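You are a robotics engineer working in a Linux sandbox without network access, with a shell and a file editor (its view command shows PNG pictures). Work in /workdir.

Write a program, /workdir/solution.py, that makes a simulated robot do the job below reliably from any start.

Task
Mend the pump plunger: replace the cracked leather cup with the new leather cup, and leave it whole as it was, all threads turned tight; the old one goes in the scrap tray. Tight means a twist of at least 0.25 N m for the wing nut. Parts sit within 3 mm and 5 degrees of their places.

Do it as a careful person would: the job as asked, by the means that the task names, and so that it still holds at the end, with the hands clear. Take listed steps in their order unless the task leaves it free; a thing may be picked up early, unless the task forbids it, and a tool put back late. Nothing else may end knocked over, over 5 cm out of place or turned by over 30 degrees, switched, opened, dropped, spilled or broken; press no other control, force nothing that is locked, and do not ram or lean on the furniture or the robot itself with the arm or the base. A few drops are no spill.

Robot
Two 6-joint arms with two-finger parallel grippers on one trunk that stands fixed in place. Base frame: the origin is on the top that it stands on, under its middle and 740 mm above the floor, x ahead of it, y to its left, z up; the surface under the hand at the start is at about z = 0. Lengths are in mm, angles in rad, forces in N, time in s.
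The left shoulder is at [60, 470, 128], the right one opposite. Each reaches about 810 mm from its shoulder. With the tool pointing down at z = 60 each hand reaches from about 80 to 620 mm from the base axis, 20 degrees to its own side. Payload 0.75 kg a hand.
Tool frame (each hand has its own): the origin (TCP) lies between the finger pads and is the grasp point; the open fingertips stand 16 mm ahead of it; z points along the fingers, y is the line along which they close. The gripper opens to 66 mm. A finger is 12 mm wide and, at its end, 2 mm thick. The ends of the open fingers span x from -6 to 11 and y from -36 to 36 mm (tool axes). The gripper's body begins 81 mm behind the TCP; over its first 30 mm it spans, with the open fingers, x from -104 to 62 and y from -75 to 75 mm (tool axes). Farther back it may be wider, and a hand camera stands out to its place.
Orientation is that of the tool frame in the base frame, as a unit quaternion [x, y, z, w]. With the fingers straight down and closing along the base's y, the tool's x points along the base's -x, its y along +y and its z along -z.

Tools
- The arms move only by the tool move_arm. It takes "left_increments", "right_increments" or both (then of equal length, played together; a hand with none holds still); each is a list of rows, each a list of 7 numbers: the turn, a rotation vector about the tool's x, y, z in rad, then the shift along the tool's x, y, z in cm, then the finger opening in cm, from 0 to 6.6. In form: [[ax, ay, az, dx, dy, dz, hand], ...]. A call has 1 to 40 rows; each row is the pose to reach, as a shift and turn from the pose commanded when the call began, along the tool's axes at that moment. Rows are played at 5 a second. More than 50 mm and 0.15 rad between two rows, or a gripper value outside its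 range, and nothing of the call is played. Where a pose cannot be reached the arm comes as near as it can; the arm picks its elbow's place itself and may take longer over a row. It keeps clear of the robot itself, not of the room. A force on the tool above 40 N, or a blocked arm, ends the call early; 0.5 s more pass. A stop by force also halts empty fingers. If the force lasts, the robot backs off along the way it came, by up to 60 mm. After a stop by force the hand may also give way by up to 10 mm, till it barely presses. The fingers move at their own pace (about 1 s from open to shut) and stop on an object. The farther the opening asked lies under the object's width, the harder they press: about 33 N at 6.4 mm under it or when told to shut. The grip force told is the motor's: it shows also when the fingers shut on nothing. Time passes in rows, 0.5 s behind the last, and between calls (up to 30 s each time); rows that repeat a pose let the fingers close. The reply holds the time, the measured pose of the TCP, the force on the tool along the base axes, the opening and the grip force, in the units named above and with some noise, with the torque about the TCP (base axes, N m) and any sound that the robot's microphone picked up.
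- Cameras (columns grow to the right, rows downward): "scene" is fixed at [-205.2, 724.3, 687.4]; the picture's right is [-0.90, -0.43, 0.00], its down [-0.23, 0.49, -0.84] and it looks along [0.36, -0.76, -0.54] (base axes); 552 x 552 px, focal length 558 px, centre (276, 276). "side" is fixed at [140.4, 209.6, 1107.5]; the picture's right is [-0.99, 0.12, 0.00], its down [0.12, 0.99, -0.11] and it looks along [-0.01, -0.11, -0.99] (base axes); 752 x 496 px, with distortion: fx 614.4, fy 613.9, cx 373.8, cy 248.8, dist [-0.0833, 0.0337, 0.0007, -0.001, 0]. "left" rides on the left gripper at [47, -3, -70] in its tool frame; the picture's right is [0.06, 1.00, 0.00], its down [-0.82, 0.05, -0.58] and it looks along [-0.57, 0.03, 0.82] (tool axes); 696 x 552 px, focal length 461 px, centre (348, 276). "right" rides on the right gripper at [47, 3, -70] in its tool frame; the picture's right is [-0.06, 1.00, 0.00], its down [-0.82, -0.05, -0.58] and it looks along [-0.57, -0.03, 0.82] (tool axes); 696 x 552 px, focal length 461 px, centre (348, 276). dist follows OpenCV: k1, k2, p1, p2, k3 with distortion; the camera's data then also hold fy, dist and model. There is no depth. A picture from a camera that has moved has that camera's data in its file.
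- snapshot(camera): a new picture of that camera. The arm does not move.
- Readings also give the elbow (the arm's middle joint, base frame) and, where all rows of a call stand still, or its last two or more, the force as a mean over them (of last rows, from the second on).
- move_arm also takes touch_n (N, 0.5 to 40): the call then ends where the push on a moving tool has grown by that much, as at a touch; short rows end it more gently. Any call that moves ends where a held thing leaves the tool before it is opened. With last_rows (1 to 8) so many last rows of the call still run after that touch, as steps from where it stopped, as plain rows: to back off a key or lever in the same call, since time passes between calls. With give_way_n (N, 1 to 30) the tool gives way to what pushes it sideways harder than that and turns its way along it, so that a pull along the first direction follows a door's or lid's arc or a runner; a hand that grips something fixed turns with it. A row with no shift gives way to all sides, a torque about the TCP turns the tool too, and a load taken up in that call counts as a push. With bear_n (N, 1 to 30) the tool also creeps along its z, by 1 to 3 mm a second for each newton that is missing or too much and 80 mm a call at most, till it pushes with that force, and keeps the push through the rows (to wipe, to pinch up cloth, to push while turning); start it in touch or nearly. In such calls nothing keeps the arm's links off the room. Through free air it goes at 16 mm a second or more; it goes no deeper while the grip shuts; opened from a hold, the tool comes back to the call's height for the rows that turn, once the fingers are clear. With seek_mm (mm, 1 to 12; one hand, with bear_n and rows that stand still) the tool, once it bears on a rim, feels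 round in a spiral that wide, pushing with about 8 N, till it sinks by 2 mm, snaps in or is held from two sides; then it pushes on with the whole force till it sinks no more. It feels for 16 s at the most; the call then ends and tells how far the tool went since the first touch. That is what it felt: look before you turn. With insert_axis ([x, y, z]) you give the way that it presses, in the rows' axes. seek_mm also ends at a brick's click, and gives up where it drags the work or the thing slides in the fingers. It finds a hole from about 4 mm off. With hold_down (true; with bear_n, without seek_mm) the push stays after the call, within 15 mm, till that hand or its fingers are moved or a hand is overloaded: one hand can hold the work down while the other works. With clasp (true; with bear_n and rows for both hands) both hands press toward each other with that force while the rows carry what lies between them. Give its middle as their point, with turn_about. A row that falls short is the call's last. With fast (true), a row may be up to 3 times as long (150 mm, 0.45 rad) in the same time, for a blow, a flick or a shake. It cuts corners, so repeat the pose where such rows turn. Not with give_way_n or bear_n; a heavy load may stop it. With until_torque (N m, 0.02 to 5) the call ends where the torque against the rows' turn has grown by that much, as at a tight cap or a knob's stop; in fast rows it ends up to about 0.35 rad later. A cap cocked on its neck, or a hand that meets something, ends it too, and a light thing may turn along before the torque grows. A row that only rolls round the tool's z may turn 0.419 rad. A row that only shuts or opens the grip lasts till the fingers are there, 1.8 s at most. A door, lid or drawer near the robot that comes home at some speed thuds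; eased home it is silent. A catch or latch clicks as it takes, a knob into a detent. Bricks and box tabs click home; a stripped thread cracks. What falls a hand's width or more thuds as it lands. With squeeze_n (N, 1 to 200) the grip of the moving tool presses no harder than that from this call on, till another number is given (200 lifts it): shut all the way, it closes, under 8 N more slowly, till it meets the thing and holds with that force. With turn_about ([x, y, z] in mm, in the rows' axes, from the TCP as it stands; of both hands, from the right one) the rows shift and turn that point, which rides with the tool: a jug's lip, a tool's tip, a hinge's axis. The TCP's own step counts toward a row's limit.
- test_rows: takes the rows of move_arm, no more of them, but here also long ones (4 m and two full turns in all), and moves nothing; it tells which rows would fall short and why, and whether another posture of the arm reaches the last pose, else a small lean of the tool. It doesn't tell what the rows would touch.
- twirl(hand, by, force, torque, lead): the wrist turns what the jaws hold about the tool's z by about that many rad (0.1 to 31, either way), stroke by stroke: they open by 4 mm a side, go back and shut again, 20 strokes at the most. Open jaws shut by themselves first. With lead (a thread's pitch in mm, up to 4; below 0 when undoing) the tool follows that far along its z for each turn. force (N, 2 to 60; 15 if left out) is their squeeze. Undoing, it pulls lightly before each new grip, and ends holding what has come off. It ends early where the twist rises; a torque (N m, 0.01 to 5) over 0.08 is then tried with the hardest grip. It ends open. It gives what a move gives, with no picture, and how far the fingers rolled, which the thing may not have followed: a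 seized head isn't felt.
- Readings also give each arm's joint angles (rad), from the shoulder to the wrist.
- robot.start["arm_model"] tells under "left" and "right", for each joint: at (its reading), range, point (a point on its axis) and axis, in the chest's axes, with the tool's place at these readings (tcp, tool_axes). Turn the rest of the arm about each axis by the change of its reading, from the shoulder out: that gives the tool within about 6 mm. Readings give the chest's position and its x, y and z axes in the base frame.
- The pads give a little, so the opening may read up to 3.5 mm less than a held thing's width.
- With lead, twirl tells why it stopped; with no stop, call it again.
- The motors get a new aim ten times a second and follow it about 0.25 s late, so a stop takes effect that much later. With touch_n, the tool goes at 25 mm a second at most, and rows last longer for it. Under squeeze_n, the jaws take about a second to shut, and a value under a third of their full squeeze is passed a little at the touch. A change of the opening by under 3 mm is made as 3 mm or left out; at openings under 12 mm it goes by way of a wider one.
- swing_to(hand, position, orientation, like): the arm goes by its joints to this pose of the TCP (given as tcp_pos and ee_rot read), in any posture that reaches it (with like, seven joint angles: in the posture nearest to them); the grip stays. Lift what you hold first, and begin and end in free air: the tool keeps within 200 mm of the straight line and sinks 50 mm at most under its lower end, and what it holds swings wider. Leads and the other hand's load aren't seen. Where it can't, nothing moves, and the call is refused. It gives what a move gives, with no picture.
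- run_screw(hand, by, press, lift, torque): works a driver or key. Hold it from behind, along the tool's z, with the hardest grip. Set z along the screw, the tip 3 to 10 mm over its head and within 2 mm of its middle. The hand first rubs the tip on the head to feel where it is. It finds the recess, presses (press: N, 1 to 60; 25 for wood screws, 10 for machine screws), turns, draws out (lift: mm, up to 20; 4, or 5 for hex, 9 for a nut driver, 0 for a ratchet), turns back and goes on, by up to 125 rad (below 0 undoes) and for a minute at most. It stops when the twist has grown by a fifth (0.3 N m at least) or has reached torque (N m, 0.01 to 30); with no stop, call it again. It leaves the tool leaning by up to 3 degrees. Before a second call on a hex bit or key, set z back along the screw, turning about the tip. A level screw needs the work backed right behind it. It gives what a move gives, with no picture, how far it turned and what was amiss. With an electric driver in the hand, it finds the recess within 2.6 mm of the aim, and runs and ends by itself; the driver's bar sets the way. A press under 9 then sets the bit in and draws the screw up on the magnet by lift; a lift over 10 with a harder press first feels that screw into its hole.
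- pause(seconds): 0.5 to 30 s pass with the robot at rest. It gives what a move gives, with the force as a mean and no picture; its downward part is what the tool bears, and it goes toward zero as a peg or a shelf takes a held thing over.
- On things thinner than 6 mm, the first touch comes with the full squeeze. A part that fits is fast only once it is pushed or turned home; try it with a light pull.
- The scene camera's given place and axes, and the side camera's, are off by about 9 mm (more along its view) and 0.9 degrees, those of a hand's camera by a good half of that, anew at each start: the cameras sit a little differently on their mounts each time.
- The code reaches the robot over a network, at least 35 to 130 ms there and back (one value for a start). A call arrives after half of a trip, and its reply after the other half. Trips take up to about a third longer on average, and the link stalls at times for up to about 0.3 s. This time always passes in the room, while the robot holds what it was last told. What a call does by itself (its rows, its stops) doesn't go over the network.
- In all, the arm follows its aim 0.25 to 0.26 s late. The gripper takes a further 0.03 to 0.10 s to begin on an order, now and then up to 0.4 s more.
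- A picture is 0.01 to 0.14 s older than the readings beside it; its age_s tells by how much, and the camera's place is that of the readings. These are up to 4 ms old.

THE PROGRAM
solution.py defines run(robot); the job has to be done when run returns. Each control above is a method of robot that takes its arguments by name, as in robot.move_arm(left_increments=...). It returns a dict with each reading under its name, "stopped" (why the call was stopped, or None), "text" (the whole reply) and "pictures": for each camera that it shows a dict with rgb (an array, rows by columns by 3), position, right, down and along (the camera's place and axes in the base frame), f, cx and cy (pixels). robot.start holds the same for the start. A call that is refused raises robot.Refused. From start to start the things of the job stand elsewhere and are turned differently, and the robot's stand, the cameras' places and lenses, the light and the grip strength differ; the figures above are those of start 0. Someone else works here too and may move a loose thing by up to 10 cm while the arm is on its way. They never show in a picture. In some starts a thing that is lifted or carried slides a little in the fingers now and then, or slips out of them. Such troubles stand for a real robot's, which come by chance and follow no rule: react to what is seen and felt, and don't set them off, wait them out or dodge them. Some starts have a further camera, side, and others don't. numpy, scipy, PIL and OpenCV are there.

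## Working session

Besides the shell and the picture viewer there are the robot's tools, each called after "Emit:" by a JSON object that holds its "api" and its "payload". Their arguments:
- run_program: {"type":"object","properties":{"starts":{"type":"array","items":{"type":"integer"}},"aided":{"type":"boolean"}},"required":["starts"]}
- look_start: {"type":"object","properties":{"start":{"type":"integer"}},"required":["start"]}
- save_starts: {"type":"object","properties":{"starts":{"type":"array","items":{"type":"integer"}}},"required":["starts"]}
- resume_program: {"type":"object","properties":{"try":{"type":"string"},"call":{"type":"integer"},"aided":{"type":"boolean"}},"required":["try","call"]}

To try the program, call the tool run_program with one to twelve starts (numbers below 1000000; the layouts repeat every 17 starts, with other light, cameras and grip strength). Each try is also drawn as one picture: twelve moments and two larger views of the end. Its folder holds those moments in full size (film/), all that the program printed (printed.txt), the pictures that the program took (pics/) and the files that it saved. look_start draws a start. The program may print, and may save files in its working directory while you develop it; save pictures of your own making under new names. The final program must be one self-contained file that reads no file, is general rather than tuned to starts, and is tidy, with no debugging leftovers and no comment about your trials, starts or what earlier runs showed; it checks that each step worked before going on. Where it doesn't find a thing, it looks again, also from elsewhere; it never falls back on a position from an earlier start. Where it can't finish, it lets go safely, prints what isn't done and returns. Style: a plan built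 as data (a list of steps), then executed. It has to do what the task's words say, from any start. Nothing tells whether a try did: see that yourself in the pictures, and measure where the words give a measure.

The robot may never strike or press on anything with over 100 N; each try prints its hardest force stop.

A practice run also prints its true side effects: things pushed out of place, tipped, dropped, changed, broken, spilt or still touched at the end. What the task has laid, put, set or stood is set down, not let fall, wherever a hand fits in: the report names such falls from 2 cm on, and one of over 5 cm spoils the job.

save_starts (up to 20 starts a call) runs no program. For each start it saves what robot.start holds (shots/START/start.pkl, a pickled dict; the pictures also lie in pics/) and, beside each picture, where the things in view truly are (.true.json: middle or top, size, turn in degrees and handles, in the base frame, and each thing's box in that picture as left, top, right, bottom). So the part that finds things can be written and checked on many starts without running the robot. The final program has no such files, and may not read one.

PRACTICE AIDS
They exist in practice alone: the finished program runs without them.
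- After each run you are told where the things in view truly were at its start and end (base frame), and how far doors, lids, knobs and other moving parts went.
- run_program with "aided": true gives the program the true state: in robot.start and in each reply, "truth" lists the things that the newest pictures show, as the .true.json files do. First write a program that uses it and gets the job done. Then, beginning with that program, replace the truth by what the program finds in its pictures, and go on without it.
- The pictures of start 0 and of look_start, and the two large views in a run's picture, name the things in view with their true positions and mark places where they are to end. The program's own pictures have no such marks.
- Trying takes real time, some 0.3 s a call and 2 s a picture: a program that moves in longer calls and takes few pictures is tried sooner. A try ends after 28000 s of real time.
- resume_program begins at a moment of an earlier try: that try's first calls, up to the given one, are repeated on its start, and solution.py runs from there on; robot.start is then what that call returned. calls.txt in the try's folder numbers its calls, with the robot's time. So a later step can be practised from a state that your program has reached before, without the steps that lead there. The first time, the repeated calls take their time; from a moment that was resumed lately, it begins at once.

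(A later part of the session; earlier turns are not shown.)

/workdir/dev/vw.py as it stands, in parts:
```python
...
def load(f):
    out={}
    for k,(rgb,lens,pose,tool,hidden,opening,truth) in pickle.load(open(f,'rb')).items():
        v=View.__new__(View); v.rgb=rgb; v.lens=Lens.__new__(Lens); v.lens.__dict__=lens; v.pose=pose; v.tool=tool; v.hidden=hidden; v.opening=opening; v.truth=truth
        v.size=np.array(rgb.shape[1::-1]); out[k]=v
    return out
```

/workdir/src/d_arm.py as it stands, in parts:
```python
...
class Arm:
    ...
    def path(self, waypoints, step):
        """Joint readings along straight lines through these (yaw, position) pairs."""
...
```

```bash
cd /workdir && cat dev/mk.sh dev/devlog.py dev/off.py dev/vw.py dev/pm.py; cat dev/e8.py
```

```text
#!/bin/bash
cd /workdir; cat src/*.py dev/devlog.py "$@" > solution.py; python3 -c "import ast;ast.parse(open('solution.py').read())"

# ================= development only
import pickle as _pk, time as _tm, os as _os
np.set_printoptions(precision=2, suppress=True, linewidth=220)
_OUT=open('out.txt','w'); _REC=[]
REPLAY=None
def log(*a): print(*a,file=_OUT,flush=True)
def _fat(r):
    r=dict(r)
    if r.get('pictures'): r['pictures']={k:{**p,'rgb':cv2.imdecode(p['rgb'],1)} for k,p in r['pictures'].items()}
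    return r
class Spy:
    def __init__(s,robot):
        s.r=robot; s.start=robot.start; s.Refused=robot.Refused; s.n=0; s.truth={}; s.old=[]
        if REPLAY:
            s.old=_pk.load(open(REPLAY[0],'rb'))[:REPLAY[1]+1]; s.start=_fat(s.old[0][2])
        s.keep(s.start); _REC.append(('start',{},s.slim(s.start)))
    def keep(s,r):
        for t in r.get('truth') or []: s.truth[t['name']]=t
    def slim(s,r):
        r=dict(r)
        if r.get('pictures'): r['pictures']={k:{**p,'rgb':cv2.imencode('.png',p['rgb'])[1]} for k,p in r['pictures'].items()}
        return r
    def __getattr__(s,name):
        def f(**kw):
            s.n+=1
            if s.n<len(s.old):
                assert s.old[s.n][0]==name,('replay differs',s.n,name,s.old[s.n][0])
                r=_fat(s.old[s.n][2])
            else:
                try: r=getattr(s.r,name)(**kw)
                except s.Refused as e: log('#%d REFUSED'%s.n,name,e); raise
            s.keep(r); _REC.append((name,kw,s.slim(r)))
            extra=[l for l in r['text'].split('\n') if not l.startswith(('left_','right_','chest','clock','left joints','right joints','taken','stops so far'))]
            if extra or r.get('stopped'): log('#%d'%s.n,name,'t=%s'%r.get('clock'),'|'.join(extra)[:300])
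            return r
        return f
    def save(s): _pk.dump(_REC,open('rec.pkl','wb'))
"""Replay a run offline with its own solution.py; gives namespace and the calibrated views by call number."""
import sys, os, pickle, numpy as np, cv2
class End(BaseException): pass
def replay(run, upto=10**6, src=None):
    d='/workdir/runs/%s/'%run; os.makedirs('/tmp/off',exist_ok=True); os.chdir('/tmp/off')
    ns={'__name__':'sol'}; exec(compile(open(src or d+'solution.py').read(),'sol','exec'),ns)
    ns['REPLAY']=(d+'rec.pkl',upto)
    class R:
        start=None
        class Refused(Exception): pass
        def __getattr__(s,n): raise End()
    views={}; arms={}; look=ns['Arm'].look
    def spy(self,*a,**k):
        v=look(self,*a,**k); views[self.robot.n]=v; v.arm=self; v.truth=dict(self.robot.truth); arms[self.side]=self; return v
    ns['Arm'].look=spy; ns['Spy'].save=lambda s:None
    try: ns['run'](R())
    except End: pass
    except Exception as e: print('ended by',repr(e))
    os.chdir('/workdir')
    return ns,views,arms
def draw(v,curves,box,s=3):
    im=cv2.resize(np.ascontiguousarray(v.rgb[box[1]:box[3],box[0]:box[2],::-1]),None,fx=s,fy=s,interpolation=cv2.INTER_CUBIC)
    for c,col in curves:
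        for px in (c if c.shape[1]==2 else v.project(c)):
            cv2.circle(im,tuple(np.round((px-box[:2]+.5)*s-.5).astype(int).tolist()),1,col,-1)
    return im
def tile(ims,cols,out='/workdir/v/m.png'):
    h=max(i.shape[0] for i in ims);w=max(i.shape[1] for i in ims)
    W=np.zeros((h*-(-len(ims)//cols),w*cols,3),np.uint8)
    for j,im in enumerate(ims): W[h*(j//cols):h*(j//cols)+im.shape[0],w*(j%cols):w*(j%cols)+im.shape[1]]=im
    cv2.imwrite(out,W)
import sys,glob,pickle; sys.path.insert(0,'/workdir/dev')
exec(''.join(open(f).read() for f in sorted(glob.glob('/workdir/src/[a-d]_*.py'))))
from off import draw,tile
np.set_printoptions(precision=2,suppress=True,linewidth=200)
def load(f):
    out={}
    for k,(rgb,lens,pose,tool,hidden,opening,truth) in pickle.load(open(f,'rb')).items():
        v=View.__new__(View); v.rgb=rgb; v.lens=Lens.__new__(Lens); v.lens.__dict__=lens; v.pose=pose; v.tool=tool; v.hidden=hidden; v.opening=opening; v.truth=truth
        v.size=np.array(rgb.shape[1::-1]); out[k]=v
    return out
"""pm.py run cols scale [crop=l,t,r,b] calls... -> v/m.png (pictures of a run by call number)"""
import sys, pickle, cv2, numpy as np
run,cols,scale=sys.argv[1],int(sys.argv[2]),float(sys.argv[3]); a=sys.argv[4:]; crop=None
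if a and a[0].startswith('crop='): crop=tuple(map(int,a[0][5:].split(',')));a=a[1:]
rec=pickle.load(open('/workdir/runs/%s/rec.pkl'%run,'rb'))
snaps=[i for i,r in enumerate(rec) if r[0]=='snapshot']
if not a: print(snaps); sys.exit()
want=[]
for s in a:
    if '-' in s: lo,hi=map(int,s.split('-')); want+=[i for i in snaps if lo<=i<=hi]
    else: want.append(int(s))
ims=[]
for i in want:
    for k,p in rec[i][2]['pictures'].items():
        im=cv2.imdecode(p['rgb'],1)[...,::-1]
        if crop: im=im[crop[1]:crop[3],crop[0]:crop[2]]
        im=cv2.resize(np.ascontiguousarray(im),None,fx=scale,fy=scale,interpolation=cv2.INTER_AREA if scale<1 else cv2.INTER_CUBIC)
        cv2.putText(im,'%d %s'%(i,k),(3,14),0,.5,(0,255,255),1); ims.append(im)
h=max(i.shape[0] for i in ims);w=max(i.shape[1] for i in ims)
W=np.zeros((h*-(-len(ims)//cols),w*cols,3),np.uint8)
for j,im in enumerate(ims): W[h*(j//cols):h*(j//cols)+im.shape[0],w*(j%cols):w*(j%cols)+im.shape[1]]=im
cv2.imwrite('/workdir/v/m.png',W)
def part2(robot,A,V,y0,spots,c0,tr,tcp):
    spots['new cup']=at_height(robot.truth['new leather cup']['centre'],0)-c0+V.position
    for n,sq in(('new cup',12),('plate',20),('collar',20),('nut',200)):
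        p=spots[n]; yw=y0 if n!='new cup' else bearing(V.position-p)
        if n=='nut': p=p+heading(y0)*-.5
        A.move((yw,tcp(200,p)),(yw,tcp(45,p)),grip=66); vw=A.look()
        if n in('new cup','plate'):
            x,fit=vw.align(placed(SHAPES[n],np.eye(3),p),[10,10,.1,.001,.001,1e-4],p,(30,16,8,4,3)); log('align',n,x[:3],fit); p=p+x[:3]
        if n=='nut':
            x,fit=vw.align(placed(SHAPES['nut2'],turn(UP*-98*DEG),p),[10,10,.1,.001,.001,.1],p,(16,8,4,3)); log('align',n,x[:3],x[3:]/DEG,fit); p=p+x[:3]
        A.move((yw,tcp(25,p))); A.settle(yw,tcp(25,p)); A.move((yw,tcp(2.5,p)),step=8); A.settle(yw,tcp(2.5,p),height=1); st(A,'at '+n); A.look()
        off=A.pose[0].T@(p-A.position); off[1]=0
        A.play([A.aim],grip=0,squeeze_n=sq); st(A,'shut'); A.look()
        off2=A.pose[0].T@(p-A.position); log('off',off,off2); off=off2; off[1]=0
        A.move((yw,tcp(200,p))); vw=A.look(); tr(n)
        if A.opening<10: raise Trouble('lost')
        if n=='nut':
            p=vw.tool[1]+vw.tool[0]@off
            x,fit=vw.align(placed(SHAPES['nut2'],turn(UP*-98*DEG),p),[2,2,.3,.03,.03,.1],p,(10,6,4,3)); off=vw.tool[0].T@(p+x[:3]-vw.tool[1]); log('in hand',off,x[3:]/DEG,fit)
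        yw=y0 if n!='nut' else y0+np.pi/2
        def at(z): return at_height(V.position,z)-downward(yw)@off
        zc=STUD_TOP-(15 if n=='new cup' else 0)
        A.move((yw,at(205)-heading(yw)*20)); A.look()
        A.move((yw,at(zc+8))); A.settle(yw,at(zc+5),level=.4,tries=8); st(A,'hover'); log('   aim',at(zc+5)-V.position); A.look(); tr(n)
        A.move((yw,at(zc-(10 if n!='nut' else 7))),step=2,free=False); st(A,'entered?'); log('   gap',A.position-at(zc-10)); A.look(); tr(n)
        if n=='nut': break
        if A.position[2]-at(zc-10)[2]>4:
            A.play([A.aim]*5,bear_n=8,seek_mm=4); st(A,'sought'); A.look(); tr(n)
            if A.position[2]-at(zc-10)[2]>6: raise Trouble('not on')
        A.move((yw,at(SEAT[n]-4)),step=5,free=False); st(A,'seated'); log('   gap',A.position-at(SEAT[n])); A.look(); tr(n)
        if A.position[2]-at(SEAT[n])[2]>4: raise Trouble('not down')
        A.play([A.aim],grip=66)
        A.move((yw,tcp(200))); A.look(); tr(n)
    log('NUT ON STUD',robot.n)
    part3(robot,A,V,y0,tr,tcp,yw)

def part3(robot,A,V,y0,tr,tcp,yaw):
    z=A.position[2]-16
    def pull():
        aim=A.aim.copy(); h=A.position[2]
        A.move((A.yaw,at_height(A.position,h+7)),free=False,step=3); st(A,'pulled'); rose=A.position[2]-h
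        A.play([aim]); return rose<3.5
    for k in range(3):
        for j in range(2): A.spin(-np.pi/2,until_torque=.3); st(A,'screwed')
        A.look(); tr('nut')
        if pull(): break
        A.spin(np.pi); st(A,'back')
    else: raise Trouble('no thread')
    for k in range(16):
        z-=.875
        A.play([A.aim],grip=66); A.spin(np.pi); A.settle(yaw,tcp(z),level=1,tries=2); A.play([A.aim],grip=0)
        A.spin(-np.pi,until_torque=.3); st(A,'screwed'); 
        stop=A.reply['stopped']
        if k<2: A.look(); tr('nut')
        if stop: break
    A.look(); tr('nut')
    for j in range(8):
        A.spin(-.04); st(A,'tight')
        if abs(A.moment[2])>.6: break
    A.look(); tr('nut')
    A.play([A.aim],grip=66); A.move((A.yaw,tcp(200))); A.look(); tr('nut')
    log('UNDO TEST',robot.n)
    yw=-7*DEG+22.5*DEG
    A.move((yw,tcp(180))); A.settle(yw,tcp(180)); A.move((yw,tcp(153.5)),step=8); A.settle(yw,tcp(153.5)); A.play([A.aim],grip=0); st(A,'shut')
    for j in range(12): A.spin(.02); st(A,'undo')
    A.look(); tr('nut')
    for j in range(12): A.spin(-.02); st(A,'redo')
    A.look(); tr('nut')
    A.play([A.aim],grip=66); A.move((A.yaw,tcp(200))); A.look(); tr('nut')
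    yw=(robot.truth['wing nut']['yaw']+90)*DEG; yw=y0+wrap(yw-y0,np.pi)
    A.move((yw,tcp(185))); A.settle(yw,tcp(185)); A.move((yw,tcp(160)),step=8); A.settle(yw,tcp(160)); A.play([A.aim],grip=0); st(A,'shut on tips'); A.look()
    for j in range(10):
        A.spin(-.03); st(A,'tips')
        if A.moment[2]>.9: break
    A.look(); tr('nut')
    for j in range(14): A.spin(.03); st(A,'undo')
    A.look(); tr('nut')
```

```bash
cd /workdir && cat dev/e7.py; echo ------; cat dev/e4.py; echo; sed -n 1,200p runs/014_start0/printed.txt | head -30; ls runs/014_start0 runs/014_start0/film
```

```text
TN={'nut':'wing nut','collar':'spacer collar','plate':'follower plate','cracked cup':'cracked leather cup','new cup':'new leather cup'}
def run2(robot):
    log('can read runs:',_os.path.exists('/workdir/runs/008_start0/rec.pkl'),_os.getcwd())
    A,V,y0=prelude(robot)
    c0=at_height(robot.truth['wing nut']['centre'],0)
    def tr(n):
        t=robot.truth[TN[n]]; log('   truth #%d'%robot.n,n,np.array(t['centre'])-c0,t['yaw'],t['tilt'],t['foot_top_z'])
    w=robot.truth['wing nut']['yaw']*DEG+22.5*DEG; yaw=y0+wrap(w-y0,np.pi)
    if wrap(yaw-y0)>-.3: yaw-=np.pi
    def tcp(z,p=None): return at_height(V.position if p is None else p,z+16)
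    A.move((yaw,tcp(185)),grip=66); A.settle(yaw,tcp(185))
    z=152.5
    A.move((yaw,tcp(z)),step=10); A.settle(yaw,tcp(z)); st(A,'down')
    for k in range(17):
        A.play([A.aim],grip=0)
        A.spin(np.pi)
        z+=.875
        if k>=11:
            h=A.position[2]; o=A.opening; st(A,'turned')
            A.move((yaw+np.pi,tcp(z+8)),free=False,step=3); st(A,'pulled')
            if z+24-A.position[2]<5: break
            A.move((yaw+np.pi,tcp(z)),free=False)
        A.play([A.aim],grip=66); A.spin(-np.pi); A.settle(yaw,tcp(z),level=1,tries=2)
        if k in(0,5,10,11): A.look(); tr('nut')
    else: raise Trouble('not off')
    log('off after',k+1); V.stack.remove('nut')
    u=heading(y0); v=heading(y0-np.pi/2)
    spots={'nut':V.position+u*150+v*60,'collar':V.position+u*220+v*0,'plate':V.position+u*220+v*80,'cracked cup':V.position+u*140+v*150}
    def down(n,yaw):
        p=spots[n]
        A.move((A.yaw,at_height(A.position,215))); A.look(); tr(n); st(A,'up')
        if A.opening<10: raise Trouble('lost '+n)
        A.move((yaw,at_height(p,215)),(yaw,tcp(40,p))); A.look()
        A.move((yaw,tcp(10,p)),step=10); st(A,'near table')
        A.move((yaw,tcp(-1,p)),step=2,free=False); st(A,'on table'); A.look(); tr(n)
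        A.play([A.aim],grip=66); st(A,'opened')
        A.move((yaw,tcp(40,p)),step=15); A.look(); tr(n)
        A.move((yaw,tcp(100,p+heading(yaw)*40))); A.look()
        A.move((yaw,tcp(200,p))); A.look()
    down('nut',y0)
    for n,sq in(('collar',20),('plate',20),('cracked cup',12)):
        A.move((y0,tcp(200)+u*20)); A.look()
        A.move((y0,tcp(180))); A.settle(y0,tcp(180)); A.move((y0,tcp(SEAT[n]+2.5)),step=10); A.settle(y0,tcp(SEAT[n]+2.5)); st(A,'at '+n); A.look()
        A.play([A.aim],grip=0,squeeze_n=sq); st(A,'shut'); A.look()
        A.move((y0,tcp(175)),step=6,free=False); st(A,'lifted'); V.stack.remove(n)
        down(n,y0)
    for dy,back,z in((0,20,216),(0,60,216),(1,60,190)):
        A.move((y0+dy,at_height(V.position+heading(y0+dy)*back,z))); A.look()
    robot.snapshot(camera='scene'); robot.snapshot(camera='side')
    log('PART ONE DONE',robot.n)
    part2(robot,A,V,y0,spots,c0,tr,tcp)
def part2(robot,A,V,y0,spots,c0,tr,tcp):
    pass
------
class Vise:
    def __init__(s,p,yaw): s.position=p; s.yaw=yaw; s.owner=None; s.stack=['cracked cup','plate','collar','nut']
    def shape(s,wings=np.pi/2):
        sh=list(VISE)
        for n in s.stack: sh+=placed(SHAPES[n],turn(UP*wings),UP*SEAT[n])
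        return sh+STUD_END
def sight(A,V,first=False):
    v=A.look(); R=turn(UP*V.yaw); sh=placed(V.shape(),R,V.position); piv=V.position+UP*120
    if first:
        best=(0,None)
        for dx in(-15,0,15):
            for dy in(-15,0,15):
                x,fit=v.align(placed(sh,np.eye(3),np.array([dx,dy,0])),[20,20,10,.07,.07,.07],piv+[dx,dy,0],(24,16,10,6,3))
                if fit>best[0]: best=(fit,x+[dx,dy,0,0,0,0])
        fit,x=best
    else: x,fit=v.align(sh,[5,5,5,.03,.03,.03],piv,(16,10,6,3))
    log('sight',x[:3],x[3:]/DEG,round(fit,2))
    if fit>.6:
        Q=turn(x[3:]); R2=Q@R; p2=Q@(V.position-piv)+piv+x[:3]
        e=v.edges(placed(V.shape(),R2,p2),2.5); e.points=(e.points-p2)@R2
        A.sightings.append((v.lens,v.q,e)); A.calibrate(V); A.place_camera(v)
        log('  cal',A.errors[:11]/DEG,A.errors[11:],V.position,V.yaw/DEG)
    return v
def st(A,t=''):
    R,p=A.pose; log(t,'#%d'%A.robot.n,'p',p-V.position,'tilt',R[:2,2]/DEG,'yaw %.1f'%(A.yaw/DEG),'q6 %.2f'%A.q[5],'F',A.force,'M',A.moment,'open',A.opening,A.squeeze)
def prelude(robot):
    global V
    th=robot.truth; c=at_height(th['wing nut']['centre'],0)
    side='left' if c[1]>0 else 'right'; sg=1 if side=='left' else -1
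    O=Arm(robot,'right' if sg>0 else 'left'); A=Arm(robot,side)
    V=Vise(c,(th['cracked leather cup']['yaw']+90)*DEG); V.owner=A
    O.move((np.pi,np.array([300,-430*sg,325.])))
    y0=bearing(A.shoulder-c)
    for k,(dy,back,z) in enumerate([(0,70,260),(sg*1.2,60,220),(-sg*.9,60,220),(0,30,205)]):
        A.move((y0+dy,at_height(V.position+heading(y0+dy)*back,z))); st(A); sight(A,V,k==0)
    return A,V,y0
def run(robot):
    robot=Spy(robot)
    try: run2(robot)
    finally: robot.save()

runs/014_start0:
calls.txt
film
film.png
out.txt
pics
printed.txt
rec.pkl
solution.py

runs/014_start0/film:
00_335s.png
01_354s.png
02_373s.png
03_373s.png
04_393s.png
05_415s.png
06_438s.png
07_461s.png
08_486s.png
09_486s.png
10_512s.png
11_526s.png
```

View /workdir/start0/pics/000_scene.png

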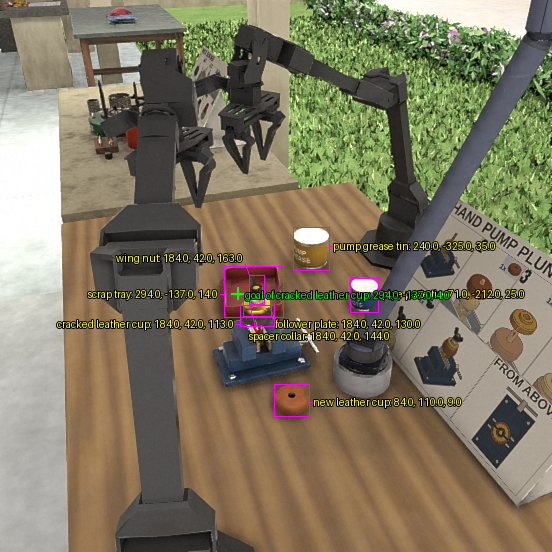

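```bash
cd /workdir && python3 - <<'E'
import pickle,cv2,numpy as np
ims=[]
for s in range(17):
    st=pickle.load(open('shots/%d/start.pkl'%s,'rb'))
    print(s,list(st['pictures']),st['left_tcp_pos'],st['right_tcp_pos'])
    im=cv2.resize(st['pictures']['scene']['rgb'][...,::-1].copy(),(368,368),interpolation=cv2.INTER_AREA)
    cv2.putText(im,str(s),(3,18),0,.7,(0,255,255),2); ims.append(im)
ims.append(np.zeros_like(ims[0]))
W=np.vstack([np.hstack(ims[i*6:i*6+6]) for i in range(3)])
cv2.imwrite('v/m.png',W)
E
```

```text
0 ['scene', 'right', 'left', 'side'] [267.4, 109.4, 325.1] [266.0, -111.3, 325.6]
1 ['scene', 'right', 'left', 'side'] [271.8, 97.7, 324.9] [267.8, -107.3, 325.1]
2 ['scene', 'right', 'left', 'side'] [330.2, 343.4, 326.1] [300.7, -469.9, 325.3]
3 ['scene', 'right', 'left', 'side'] [272.8, 317.7, 349.7] [300.7, -470.1, 325.3]
4 ['scene', 'right', 'left', 'side'] [265.8, 113.0, 324.6] [266.4, -111.0, 325.6]
5 ['scene', 'right', 'left', 'side'] [300.7, 469.6, 325.3] [275.3, -222.1, 326.5]
6 ['scene', 'right', 'left', 'side'] [295.1, 296.5, 326.6] [300.8, -469.7, 325.1]
7 ['scene', 'right', 'left', 'side'] [273.8, 91.7, 325.2] [258.8, -128.3, 325.3]
8 ['scene', 'right', 'left', 'side'] [300.7, 470.6, 325.0] [301.0, -470.6, 324.8]
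9 ['scene', 'right', 'left', 'side'] [300.7, 470.0, 324.9] [282.7, -212.2, 325.7]
10 ['scene', 'right', 'left', 'side'] [300.3, 470.6, 325.4] [294.0, -297.9, 326.4]
11 ['scene', 'right', 'left', 'side'] [276.0, 84.8, 325.1] [256.1, -133.8, 325.4]
12 ['scene', 'right', 'left', 'side'] [262.8, 120.7, 325.3] [257.7, -130.2, 325.2]
13 ['scene', 'right', 'left', 'side'] [300.6, 470.2, 325.1] [280.3, -310.4, 326.6]
14 ['scene', 'right', 'left', 'side'] [300.6, 469.8, 325.1] [274.4, -223.1, 326.3]
15 ['scene', 'right', 'left', 'side'] [277.1, 81.1, 324.8] [265.6, -113.2, 325.1]
16 ['scene', 'right', 'left', 'side'] [300.4, 470.0, 324.8] [324.7, -438.5, 326.6]
```

View /workdir/v/m.png

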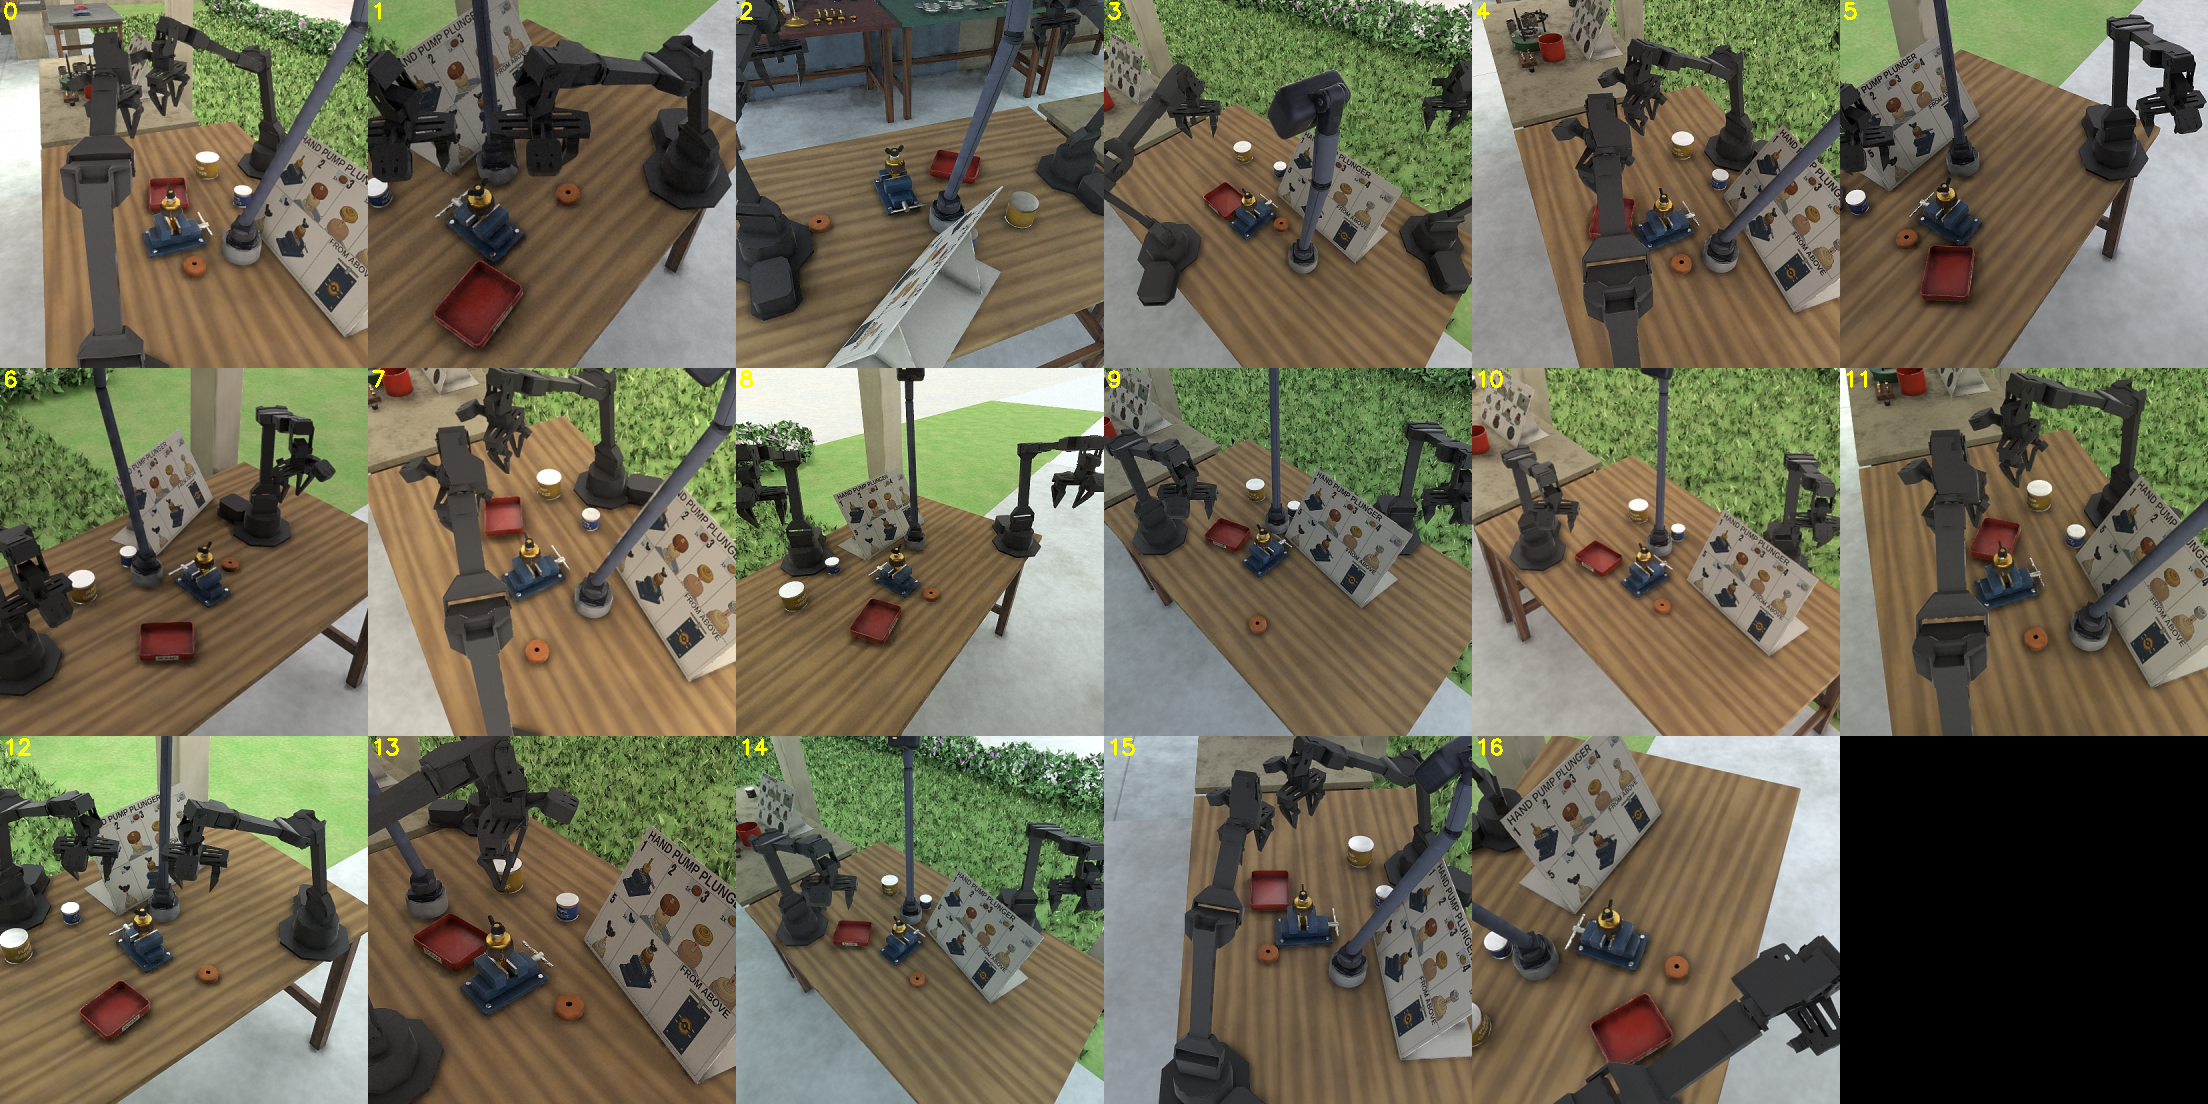

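```bash
cd /workdir && python3 - <<'E'
import json,glob,numpy as np
for s in range(17):
    T={}
    for f in glob.glob('shots/%d/pics/*.true.json'%s):
        d=json.load(open(f)); d=d if isinstance(d,list) else d.get('things',d)
        for t in d: T[t['name']]=t
    if s==0: print(json.dumps(T['scrap tray'])); print(list(T))
    c=np.array(T['wing nut']['centre']); yaw=np.radians(T['cracked leather cup']['yaw']+90)
    print(s,c[:2].round(),round(np.degrees(yaw)), {k[:10]:(np.array(t['centre'][:2]).round().tolist(),round(t.get('yaw',0))) for k,t in T.items() if k not in('wing nut','spacer collar','follower plate','cracked leather cup')})
E
```

```text
{"name": "scrap tray", "centre": [294.0, -137.0, 14.0], "size": [150.0, 120.0, 28.0], "yaw": 121.0, "tilt": 0, "foot_top_z": [0.0, 28.0], "box": [0, 0, 154, 189]}
['new leather cup', 'follower plate', 'spacer collar', 'wing nut', 'cracked leather cup', 'scrap', 'scrap tray', 'pump grease tin', 'pipe paste tin']Traceback (most recent call last):
  File "<stdin>", line 9, in <module>
KeyError: 'centre'
```

```bash
cd /workdir && cat > dev/lay.py <<'E'
import json,glob,numpy as np,pickle
def truth(s):
    T={}
    for f in glob.glob('/workdir/shots/%d/pics/*.true.json'%s):
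        d=json.load(open(f)); d=d if isinstance(d,list) else d.get('things',d)
        for t in d:
            if 'centre' in t: T[t['name']]=t
    return T
def start(s): return pickle.load(open('/workdir/shots/%d/start.pkl'%s,'rb'))
E
python3 - <<'E'
import sys; sys.path.insert(0,'/workdir/dev')
from lay import *
for s in range(17):
    T=truth(s)
    c=np.array(T['wing nut']['centre']); yaw=np.radians(T['cracked leather cup']['yaw']+90)
    print(s,c[:2].round(),round(np.degrees(yaw)), {k[:10]:(np.array(t['centre'][:2]).round().astype(int).tolist(),round(t.get('yaw',0))) for k,t in T.items() if k not in('wing nut','spacer collar','follower plate','cracked leather cup')})
print(start(0)['arm_model'])
print({k:v['size'] for k,v in truth(0).items()})
E
```

```text
0 [184.  42.] 225 {'new leathe': ([84, 110], 133), 'scrap tray': ([294, -137], 121), 'pump greas': ([240, -325], 155), 'pipe paste': ([71, -212], 155)}
1 [184. -28.] 225 {'new leathe': ([100, 168], -20), 'scrap tray': ([365, -41], 142), 'pipe paste': ([71, -283], 155), 'pump greas': ([240, -396], 155)}
2 [160. 100.] 180 {'new leathe': ([105, 339], -173)}
3 [170. 184.] -45 {'new leathe': ([144, 72], 70), 'scrap tray': ([268, 295], -136), 'pump greas': ([537, 240], -115), 'pipe paste': ([424, 71], -115), 'leaflet': ([201, -118], -140)}
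4 [184. -28.] 225 {'new leathe': ([95, 64], -125), 'scrap tray': ([343, -11], 104), 'pipe paste': ([71, -283], 155), 'pump greas': ([240, -396], 155)}
5 [219. -64.] 225 {'new leathe': ([253, -188], 72), 'pump greas': ([276, -431], 155), 'pipe paste': ([106, -318], 155), 'scrap tray': ([387, -88], 165)}
6 [160. 100.] 180 {'new leathe': ([134, 239], -130)}
7 [184. -28.] 225 {'new leathe': ([101, 184], -39), 'scrap tray': ([345, -232], 113), 'pipe paste': ([71, -283], 155), 'pump greas': ([240, -396], 155)}
8 [255. -99.] 225 {'new leathe': ([341, 15], 102), 'pump greas': ([311, -467], 155), 'pipe paste': ([141, -354], 155), 'scrap tray': ([440, -185], 151)}
9 [184. -42.] 135 {'new leathe': ([458, -53], 63), 'leaflet': ([170, 238], 38), 'scrap tray': ([66, -196], 65)}
10 [184. -42.] 135 {'new leathe': ([309, 31], -127), 'leaflet': ([266, 323], 41), 'scrap tray': ([90, -226], 55)}
11 [255. -28.] 225 {'new leathe': ([113, 76], -123), 'scrap tray': ([357, -174], 101), 'pipe paste': ([141, -283], 155), 'pump greas': ([311, -396], 155), 'leaflet': ([-98, -143], 134)}
12 [184. -28.] 225 {'new leathe': ([259, 164], -46), 'scrap tray': ([417, -66], 144), 'pipe paste': ([71, -283], 155), 'pump greas': ([240, -396], 155)}
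13 [ 240. -255.] 45 {'new leathe': ([384, -306], -121), 'leaflet': ([589, -224], -59), 'scrap tray': ([104, -140], -33), 'pipe paste': ([354, 0], -25)}
14 [184. -42.] 135 {'new leathe': ([337, 23], 149), 'leaflet': ([205, 251], 31), 'scrap tray': ([106, -244], 85)}
15 [184. -28.] 225 {'new leathe': ([202, 96], 10), 'scrap tray': ([359, -87], 131), 'pipe paste': ([71, -283], 155), 'pump greas': ([240, -396], 155)}
16 [184. -42.] 135 {'new leathe': ([294, -166], 106), 'leaflet': ([255, 277], 32), 'scrap tray': ([133, -263], 5)}
{'left': {'at': [1.05016, 0.3098, 0.00017, 0.81542, -0.00244, 2.03087, 1.04528], 'range': [[-3.05433, 3.05433], [-1.81514, 1.22173], [0.0, 0.0], [0.03491, 3.10669], [-3.05433, 3.05433], [-1.8326, 2.19911], [-3.05433, 3.05433]], 'point': [[60.0, 470.0, -48.0], [60.0, 470.0, 0.0], [60.0, 470.0, 0.0], [133.7, 341.5, 267.6], [223.5, 184.9, 353.8], [268.3, 106.6, 396.9], [267.8, 108.0, 292.2]], 'axis': [[0.0, 0.0, -1.0], [0.8675, 0.4974, 0.0], [0.0, 0.0, 0.0], [0.8675, 0.4974, 0.0], [-0.4488, 0.7828, -0.431], [0.867, 0.4983, 0.0022], [0.0052, -0.0136, 0.9999]], 'slides': [False, False, False, False, False, False, False], 'tcp': [267.4, 109.3, 197.2], 'tool_axes': [[-1.0, 0.003, 0.0045], [0.0031, 0.9999, 0.0136], [-0.0044, 0.0136, -0.9999]]}, 'right': {'at': [1.05034, 0.2974, 0.0, 0.83357, -0.00105, 2.02406, 1.04615], 'range': [[-3.05433, 3.05433], [-1.81514, 1.22173], [0.0, 0.0], [0.03491, 3.10669], [-3.05433, 3.05433], [-1.8326, 2.19911], [-3.05433, 3.05433]], 'point': [[60.0, -470.0, -48.0], [60.0, -470.0, 0.0], [60.0, -470.0, 0.0], [132.0, -344.3, 269.4], [222.0, -187.3, 354.6], [267.0, -108.8, 397.2], [266.4, -110.1, 292.4]], 'axis': [[0.0, 0.0, 1.0], [-0.8676, 0.4973, 0.0], [0.0, 0.0, 0.0], [-0.8676, 0.4973, 0.0], [0.4499, 0.785, 0.4259], [-0.8674,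 0.4977, -0.0009], [-0.0059, -0.0121, -0.9999]], 'slides': [False, False, False, False, False, False, False], 'tcp': [265.9, -111.3, 197.5], 'tool_axes': [[-1.0, -0.0029, 0.0051], [-0.0029, 0.9999, -0.0121], [-0.0051, -0.0121, -0.9999]]}}
{'new leather cup': [58.0, 58.0, 18.0], 'follower plate': [48.0, 48.0, 16.0], 'spacer collar': [26.0, 26.0, 12.0], 'wing nut': [55.0, 24.0, 26.0], 'cracked leather cup': [58.0, 58.0, 18.0], 'scrap tray': [150.0, 120.0, 28.0], 'pump grease tin': [81.0, 81.0, 70.0], 'pipe paste tin': [55.0, 55.0, 50.0]}
```

```bash
cd /workdir && ls -la /tmp/*.pkl; grep -v '^  cal\|^sight' runs/013_start0/out.txt | cut -c1-210 | tail -75 | head -60; python3 dev/pm.py 013_start0 1 1
```

```text
-rw-r--r-- 1 agent agent 120018285 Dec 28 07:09 /tmp/views12.pkl
seated #220 p [ -0.4    2.59 123.4 ] tilt [-0.01 -0.42] yaw 106.5 q6 0.04 F [-0.2  0.1  9.9] M [0.14 0.06 0.06] open 55.4 14.2
   gap [0.2  0.51 0.18]
   truth #221 new cup [  0.   1. 113.] -87.0 0 [104.0, 122.0]
   truth #224 new cup [  0.   1. 113.] -87.0 0 [104.0, 122.0]
align plate [ 0.13 -1.61  0.04] 0.8623853211009175
at plate #235 p [ 15.97 231.64  18.57] tilt [ 0.01 -0.03] yaw 106.3 q6 -0.28 F [ 2.3 -3.9 -3.1] M [-0.11 -0.01  0.02] open 66.0 0.2
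shut #237 p [ 16.71 232.37  18.53] tilt [-0.02 -0.05] yaw 106.2 q6 -0.28 F [ 1.9 -2.1  0.1] M [ 0.06 -0.02 -0.05] open 44.4 18.3
off [ 0.19  0.   18.37] [-0.01 -0.9  18.49]
   truth #240 plate [ 11. 233. 205.] 131.0 0 [197.0, 213.0]
hover #244 p [ -0.22   0.12 187.01] tilt [ 0.09 -0.19] yaw 106.3 q6 0.04 F [ 2.8 -9.7  0.9] M [ 0.11  0.11 -0.02] open 44.4 18.2
   aim [ -0.     0.01 187.39]
   truth #245 plate [  0.   0. 177.] 132.0 0 [169.0, 185.0]
entered? #246 p [ -0.18   0.95 172.63] tilt [0.15 0.03] yaw 106.2 q6 0.04 F [-0.1 -1.3  0.2] M [0.19 0.06 0.01] open 44.3 18.5
   gap [-0.17  0.94  0.24]
   truth #247 plate [  0.   1. 163.] 132.0 0 [155.0, 171.0]
seated #248 p [  0.45  -0.42 139.  ] tilt [ 0.17 -0.14] yaw 106.6 q6 0.05 F [ 0.1 -1.7 11. ] M [0.22 0.12 0.03] open 44.0 17.8
   gap [ 0.45 -0.44 -1.49]
   truth #249 plate [  0.   0. 130.] 130.0 0 [122.0, 138.0]
   truth #252 plate [  0.   0. 130.] 130.0 0 [122.0, 138.0]
at collar #260 p [-61.07 211.58  18.04] tilt [ 0.08 -0.06] yaw 105.8 q6 0.05 F [-1.3  4.1  0.9] M [ 0.19 -0.01 -0.02] open 66.0 0.0
shut #262 p [-60.77 209.44  18.12] tilt [-0.16 -0.12] yaw 105.8 q6 0.05 F [-0.9  4.4  0.3] M [-0.13 -0.05 -0.02] open 23.3 17.3
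off [ 0.17  0.   18.11] [ 1.73  0.22 18.2 ]
   truth #265 collar [-66. 213. 205.] 129.0 0 [199.0, 211.0]
hover #269 p [  0.64  -1.55 186.09] tilt [-0.15  0.36] yaw 106.5 q6 0.05 F [ 2.2 -8.2  1.3] M [0.07 0.02 0.03] open 23.3 16.7
   aim [  0.48  -1.66 187.1 ]
   truth #270 collar [  1.  -1. 174.] 129.0 1 [168.0, 180.0]
entered? #271 p [  0.46  -0.53 170.17] tilt [-0.02  0.09] yaw 106.4 q6 0.04 F [-0.4 -2.5  2.6] M [0.15 0.03 0.  ] open 23.3 17.0
   gap [-0.02  1.13 -1.93]
   truth #272 collar [  1.   0. 158.] 129.0 1 [152.0, 164.0]
seated #273 p [  0.19  -0.62 155.66] tilt [-0.11  0.1 ] yaw 106.3 q6 0.04 F [-0.6  0.2 12.3] M [0.27 0.12 0.04] open 23.3 17.1
   gap [-0.29  1.05 -0.53]
   truth #274 collar [  0.   0. 144.] 129.0 0 [138.0, 150.0]
   truth #277 collar [  0.   0. 144.] 129.0 0 [138.0, 150.0]
align nut [ 0.12 -2.68  0.  ] [-0.   -0.   -0.18] 0.8817204301075269
at nut #289 p [ 15.73 157.73  18.01] tilt [-0.02  0.07] yaw 106.1 q6 -0.14 F [ 0.3 -1.8 -3.3] M [-0.13 -0.03  0.  ] open 65.6 0.0
shut #291 p [ 15.56 157.56  18.29] tilt [0.01 0.  ] yaw 105.9 q6 -0.15 F [ 1.3 -2.8  0.5] M [-0.11 -0.03  0.  ] open 21.4 32.9
off [-0.28  0.   18.04] [-0.13  0.4  18.26]
   truth #294 nut [ 13. 158. 211.] -97.0 0 [198.0, 224.0]
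in hand [-0.36 -0.12 18.14] [-0.6   0.2   0.55] 0.7549019607843137
hover #302 p [ -0.33   0.05 186.52] tilt [-0.15  0.07] yaw -163.9 q6 1.61 F [ 0.4  0.9 -1.6] M [-0.15 -0.11  0.  ] open 21.4 32.6
   aim [ -0.38   0.02 187.04]
   truth #303 nut [  0.   0. 182.] -7.0 1 [168.0, 195.0]
entered? #304 p [  0.16   0.7  178.13] tilt [0.01 0.07] yaw -164.0 q6 1.61 F [-0.7  0.8 13.3] M [ 0.31  0.15 -0.02] open 21.4 33.2
   gap [0.54 0.68 6.09]
   truth #305 nut [  0.   0. 173.] -7.0 0 [160.0, 186.0]
NUT ON STUD 305
screwed #306 p [ -0.08  -0.15 177.67] tilt [ 0.16 -0.06] yaw 106.8 q6 0.05 F [-0.9  0.8 11.1] M [ 0.28 -0.01  0.06] open 21.4 32.5
screwed #307 p [ -0.77   0.2  177.14] tilt [0.14 0.1 ] yaw 16.7 q6 -1.52 F [-1.1  2.2 10. ] M [-0.04 -0.07  0.02] open 21.4 33.1
   truth #308 nut [  0.   0. 172.] 174.0 0 [160.0, 185.0]
pulled #309 p [ -0.9    0.24 177.34] tilt [-0.08  0.57] yaw 16.5 q6 -1.52 F [ -1.4   2.4 -21.5] M [-0.29 -0.14  0.03] open 21.4 33.3
screwed #316 p [  0.19   0.87 178.16] tilt [-0.16 -0.06] yaw 17.1 q6 -1.52 F [ 0.6 -0.2 -3.6] M [0.16 0.05 0.04] open 21.4 32.5
   truth #317 nut [  0.   0. 172.] -5.0 0 [159.0, 185.0]
screwed #323 p [ -1.     0.25 172.39] tilt [-0.2   0.66] yaw 16.7 q6 -1.52 F [0.1 0.1 2.7] M [-0.14 -0.06  0.02] open 21.4 32.9
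   truth #324 nut [  0.   0. 171.] 175.0 0 [158.0, 184.0]
screwed #330 p [ -1.93   0.12 175.96] tilt [-0.01  0.22] yaw 16.7 q6 -1.51 F [-2.4  4.8  0.2] M [-0.2   0.11  0.02] open 21.4 33.4
screwed #336 p [ -1.21   0.18 173.32] tilt [0.01 0.09] yaw 16.9 q6 -1.51 F [0.  1.  0.8] M [-0.31 -0.13  0.03] open 21.4 32.7
screwed #342 p [ -0.48   0.53 172.73] tilt [0.09 0.14] yaw 16.7 q6 -1.52 F [-1.3  1.   2. ] M [ 0.01 -0.02  0.04] open 21.4 33.3
screwed #348 p [ -0.13   0.76 173.65] tilt [-0.07  0.2 ] yaw 17.0 q6 -1.51 F [-0.6  3.1 -1. ] M [ 0.06 -0.07  0.02] open 21.4 33.2
screwed #354 p [ -2.28  -0.13 169.64] tilt [0.04 0.09] yaw 16.7 q6 -1.51 F [-0.6 -2.1  4.8] M [-0.21  0.02  0.04] open 21.4 32.6
screwed #359 p [ -1.06   0.25 170.83] tilt [-0.11  0.19] yaw 17.1 q6 -1.51 F [-1.1  2.5 -0.2] M [-0.15 -0.12  0.05] open 21.4 33.4
[3, 5, 7, 9, 23, 50, 76, 85, 90, 92, 95, 98, 100, 102, 104, 111, 113, 116, 118, 121, 124, 126, 128, 130, 133, 135, 138, 140, 143, 146, 148, 150, 152, 165, 167, 170, 172, 175, 178, 180, 182, 184, 186, 188, 189, 190, 192, 207, 209, 211, 213, 217, 219, 221, 224, 226, 236, 238, 240, 242, 245, 247, 249, 252, 254, 261, 263, 265, 267, 270, 272, 274, 277, 279, 290, 292, 294, 296, 303, 305, 308, 317, 324, 373, 382, 385]
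```

```bash
cd /workdir && python3 dev/pm.py 013_start0 4 0.7 192 211 213 217 226 240 242 245 254 265 267 270 279 294 296 303
```

```text
(no output)
```

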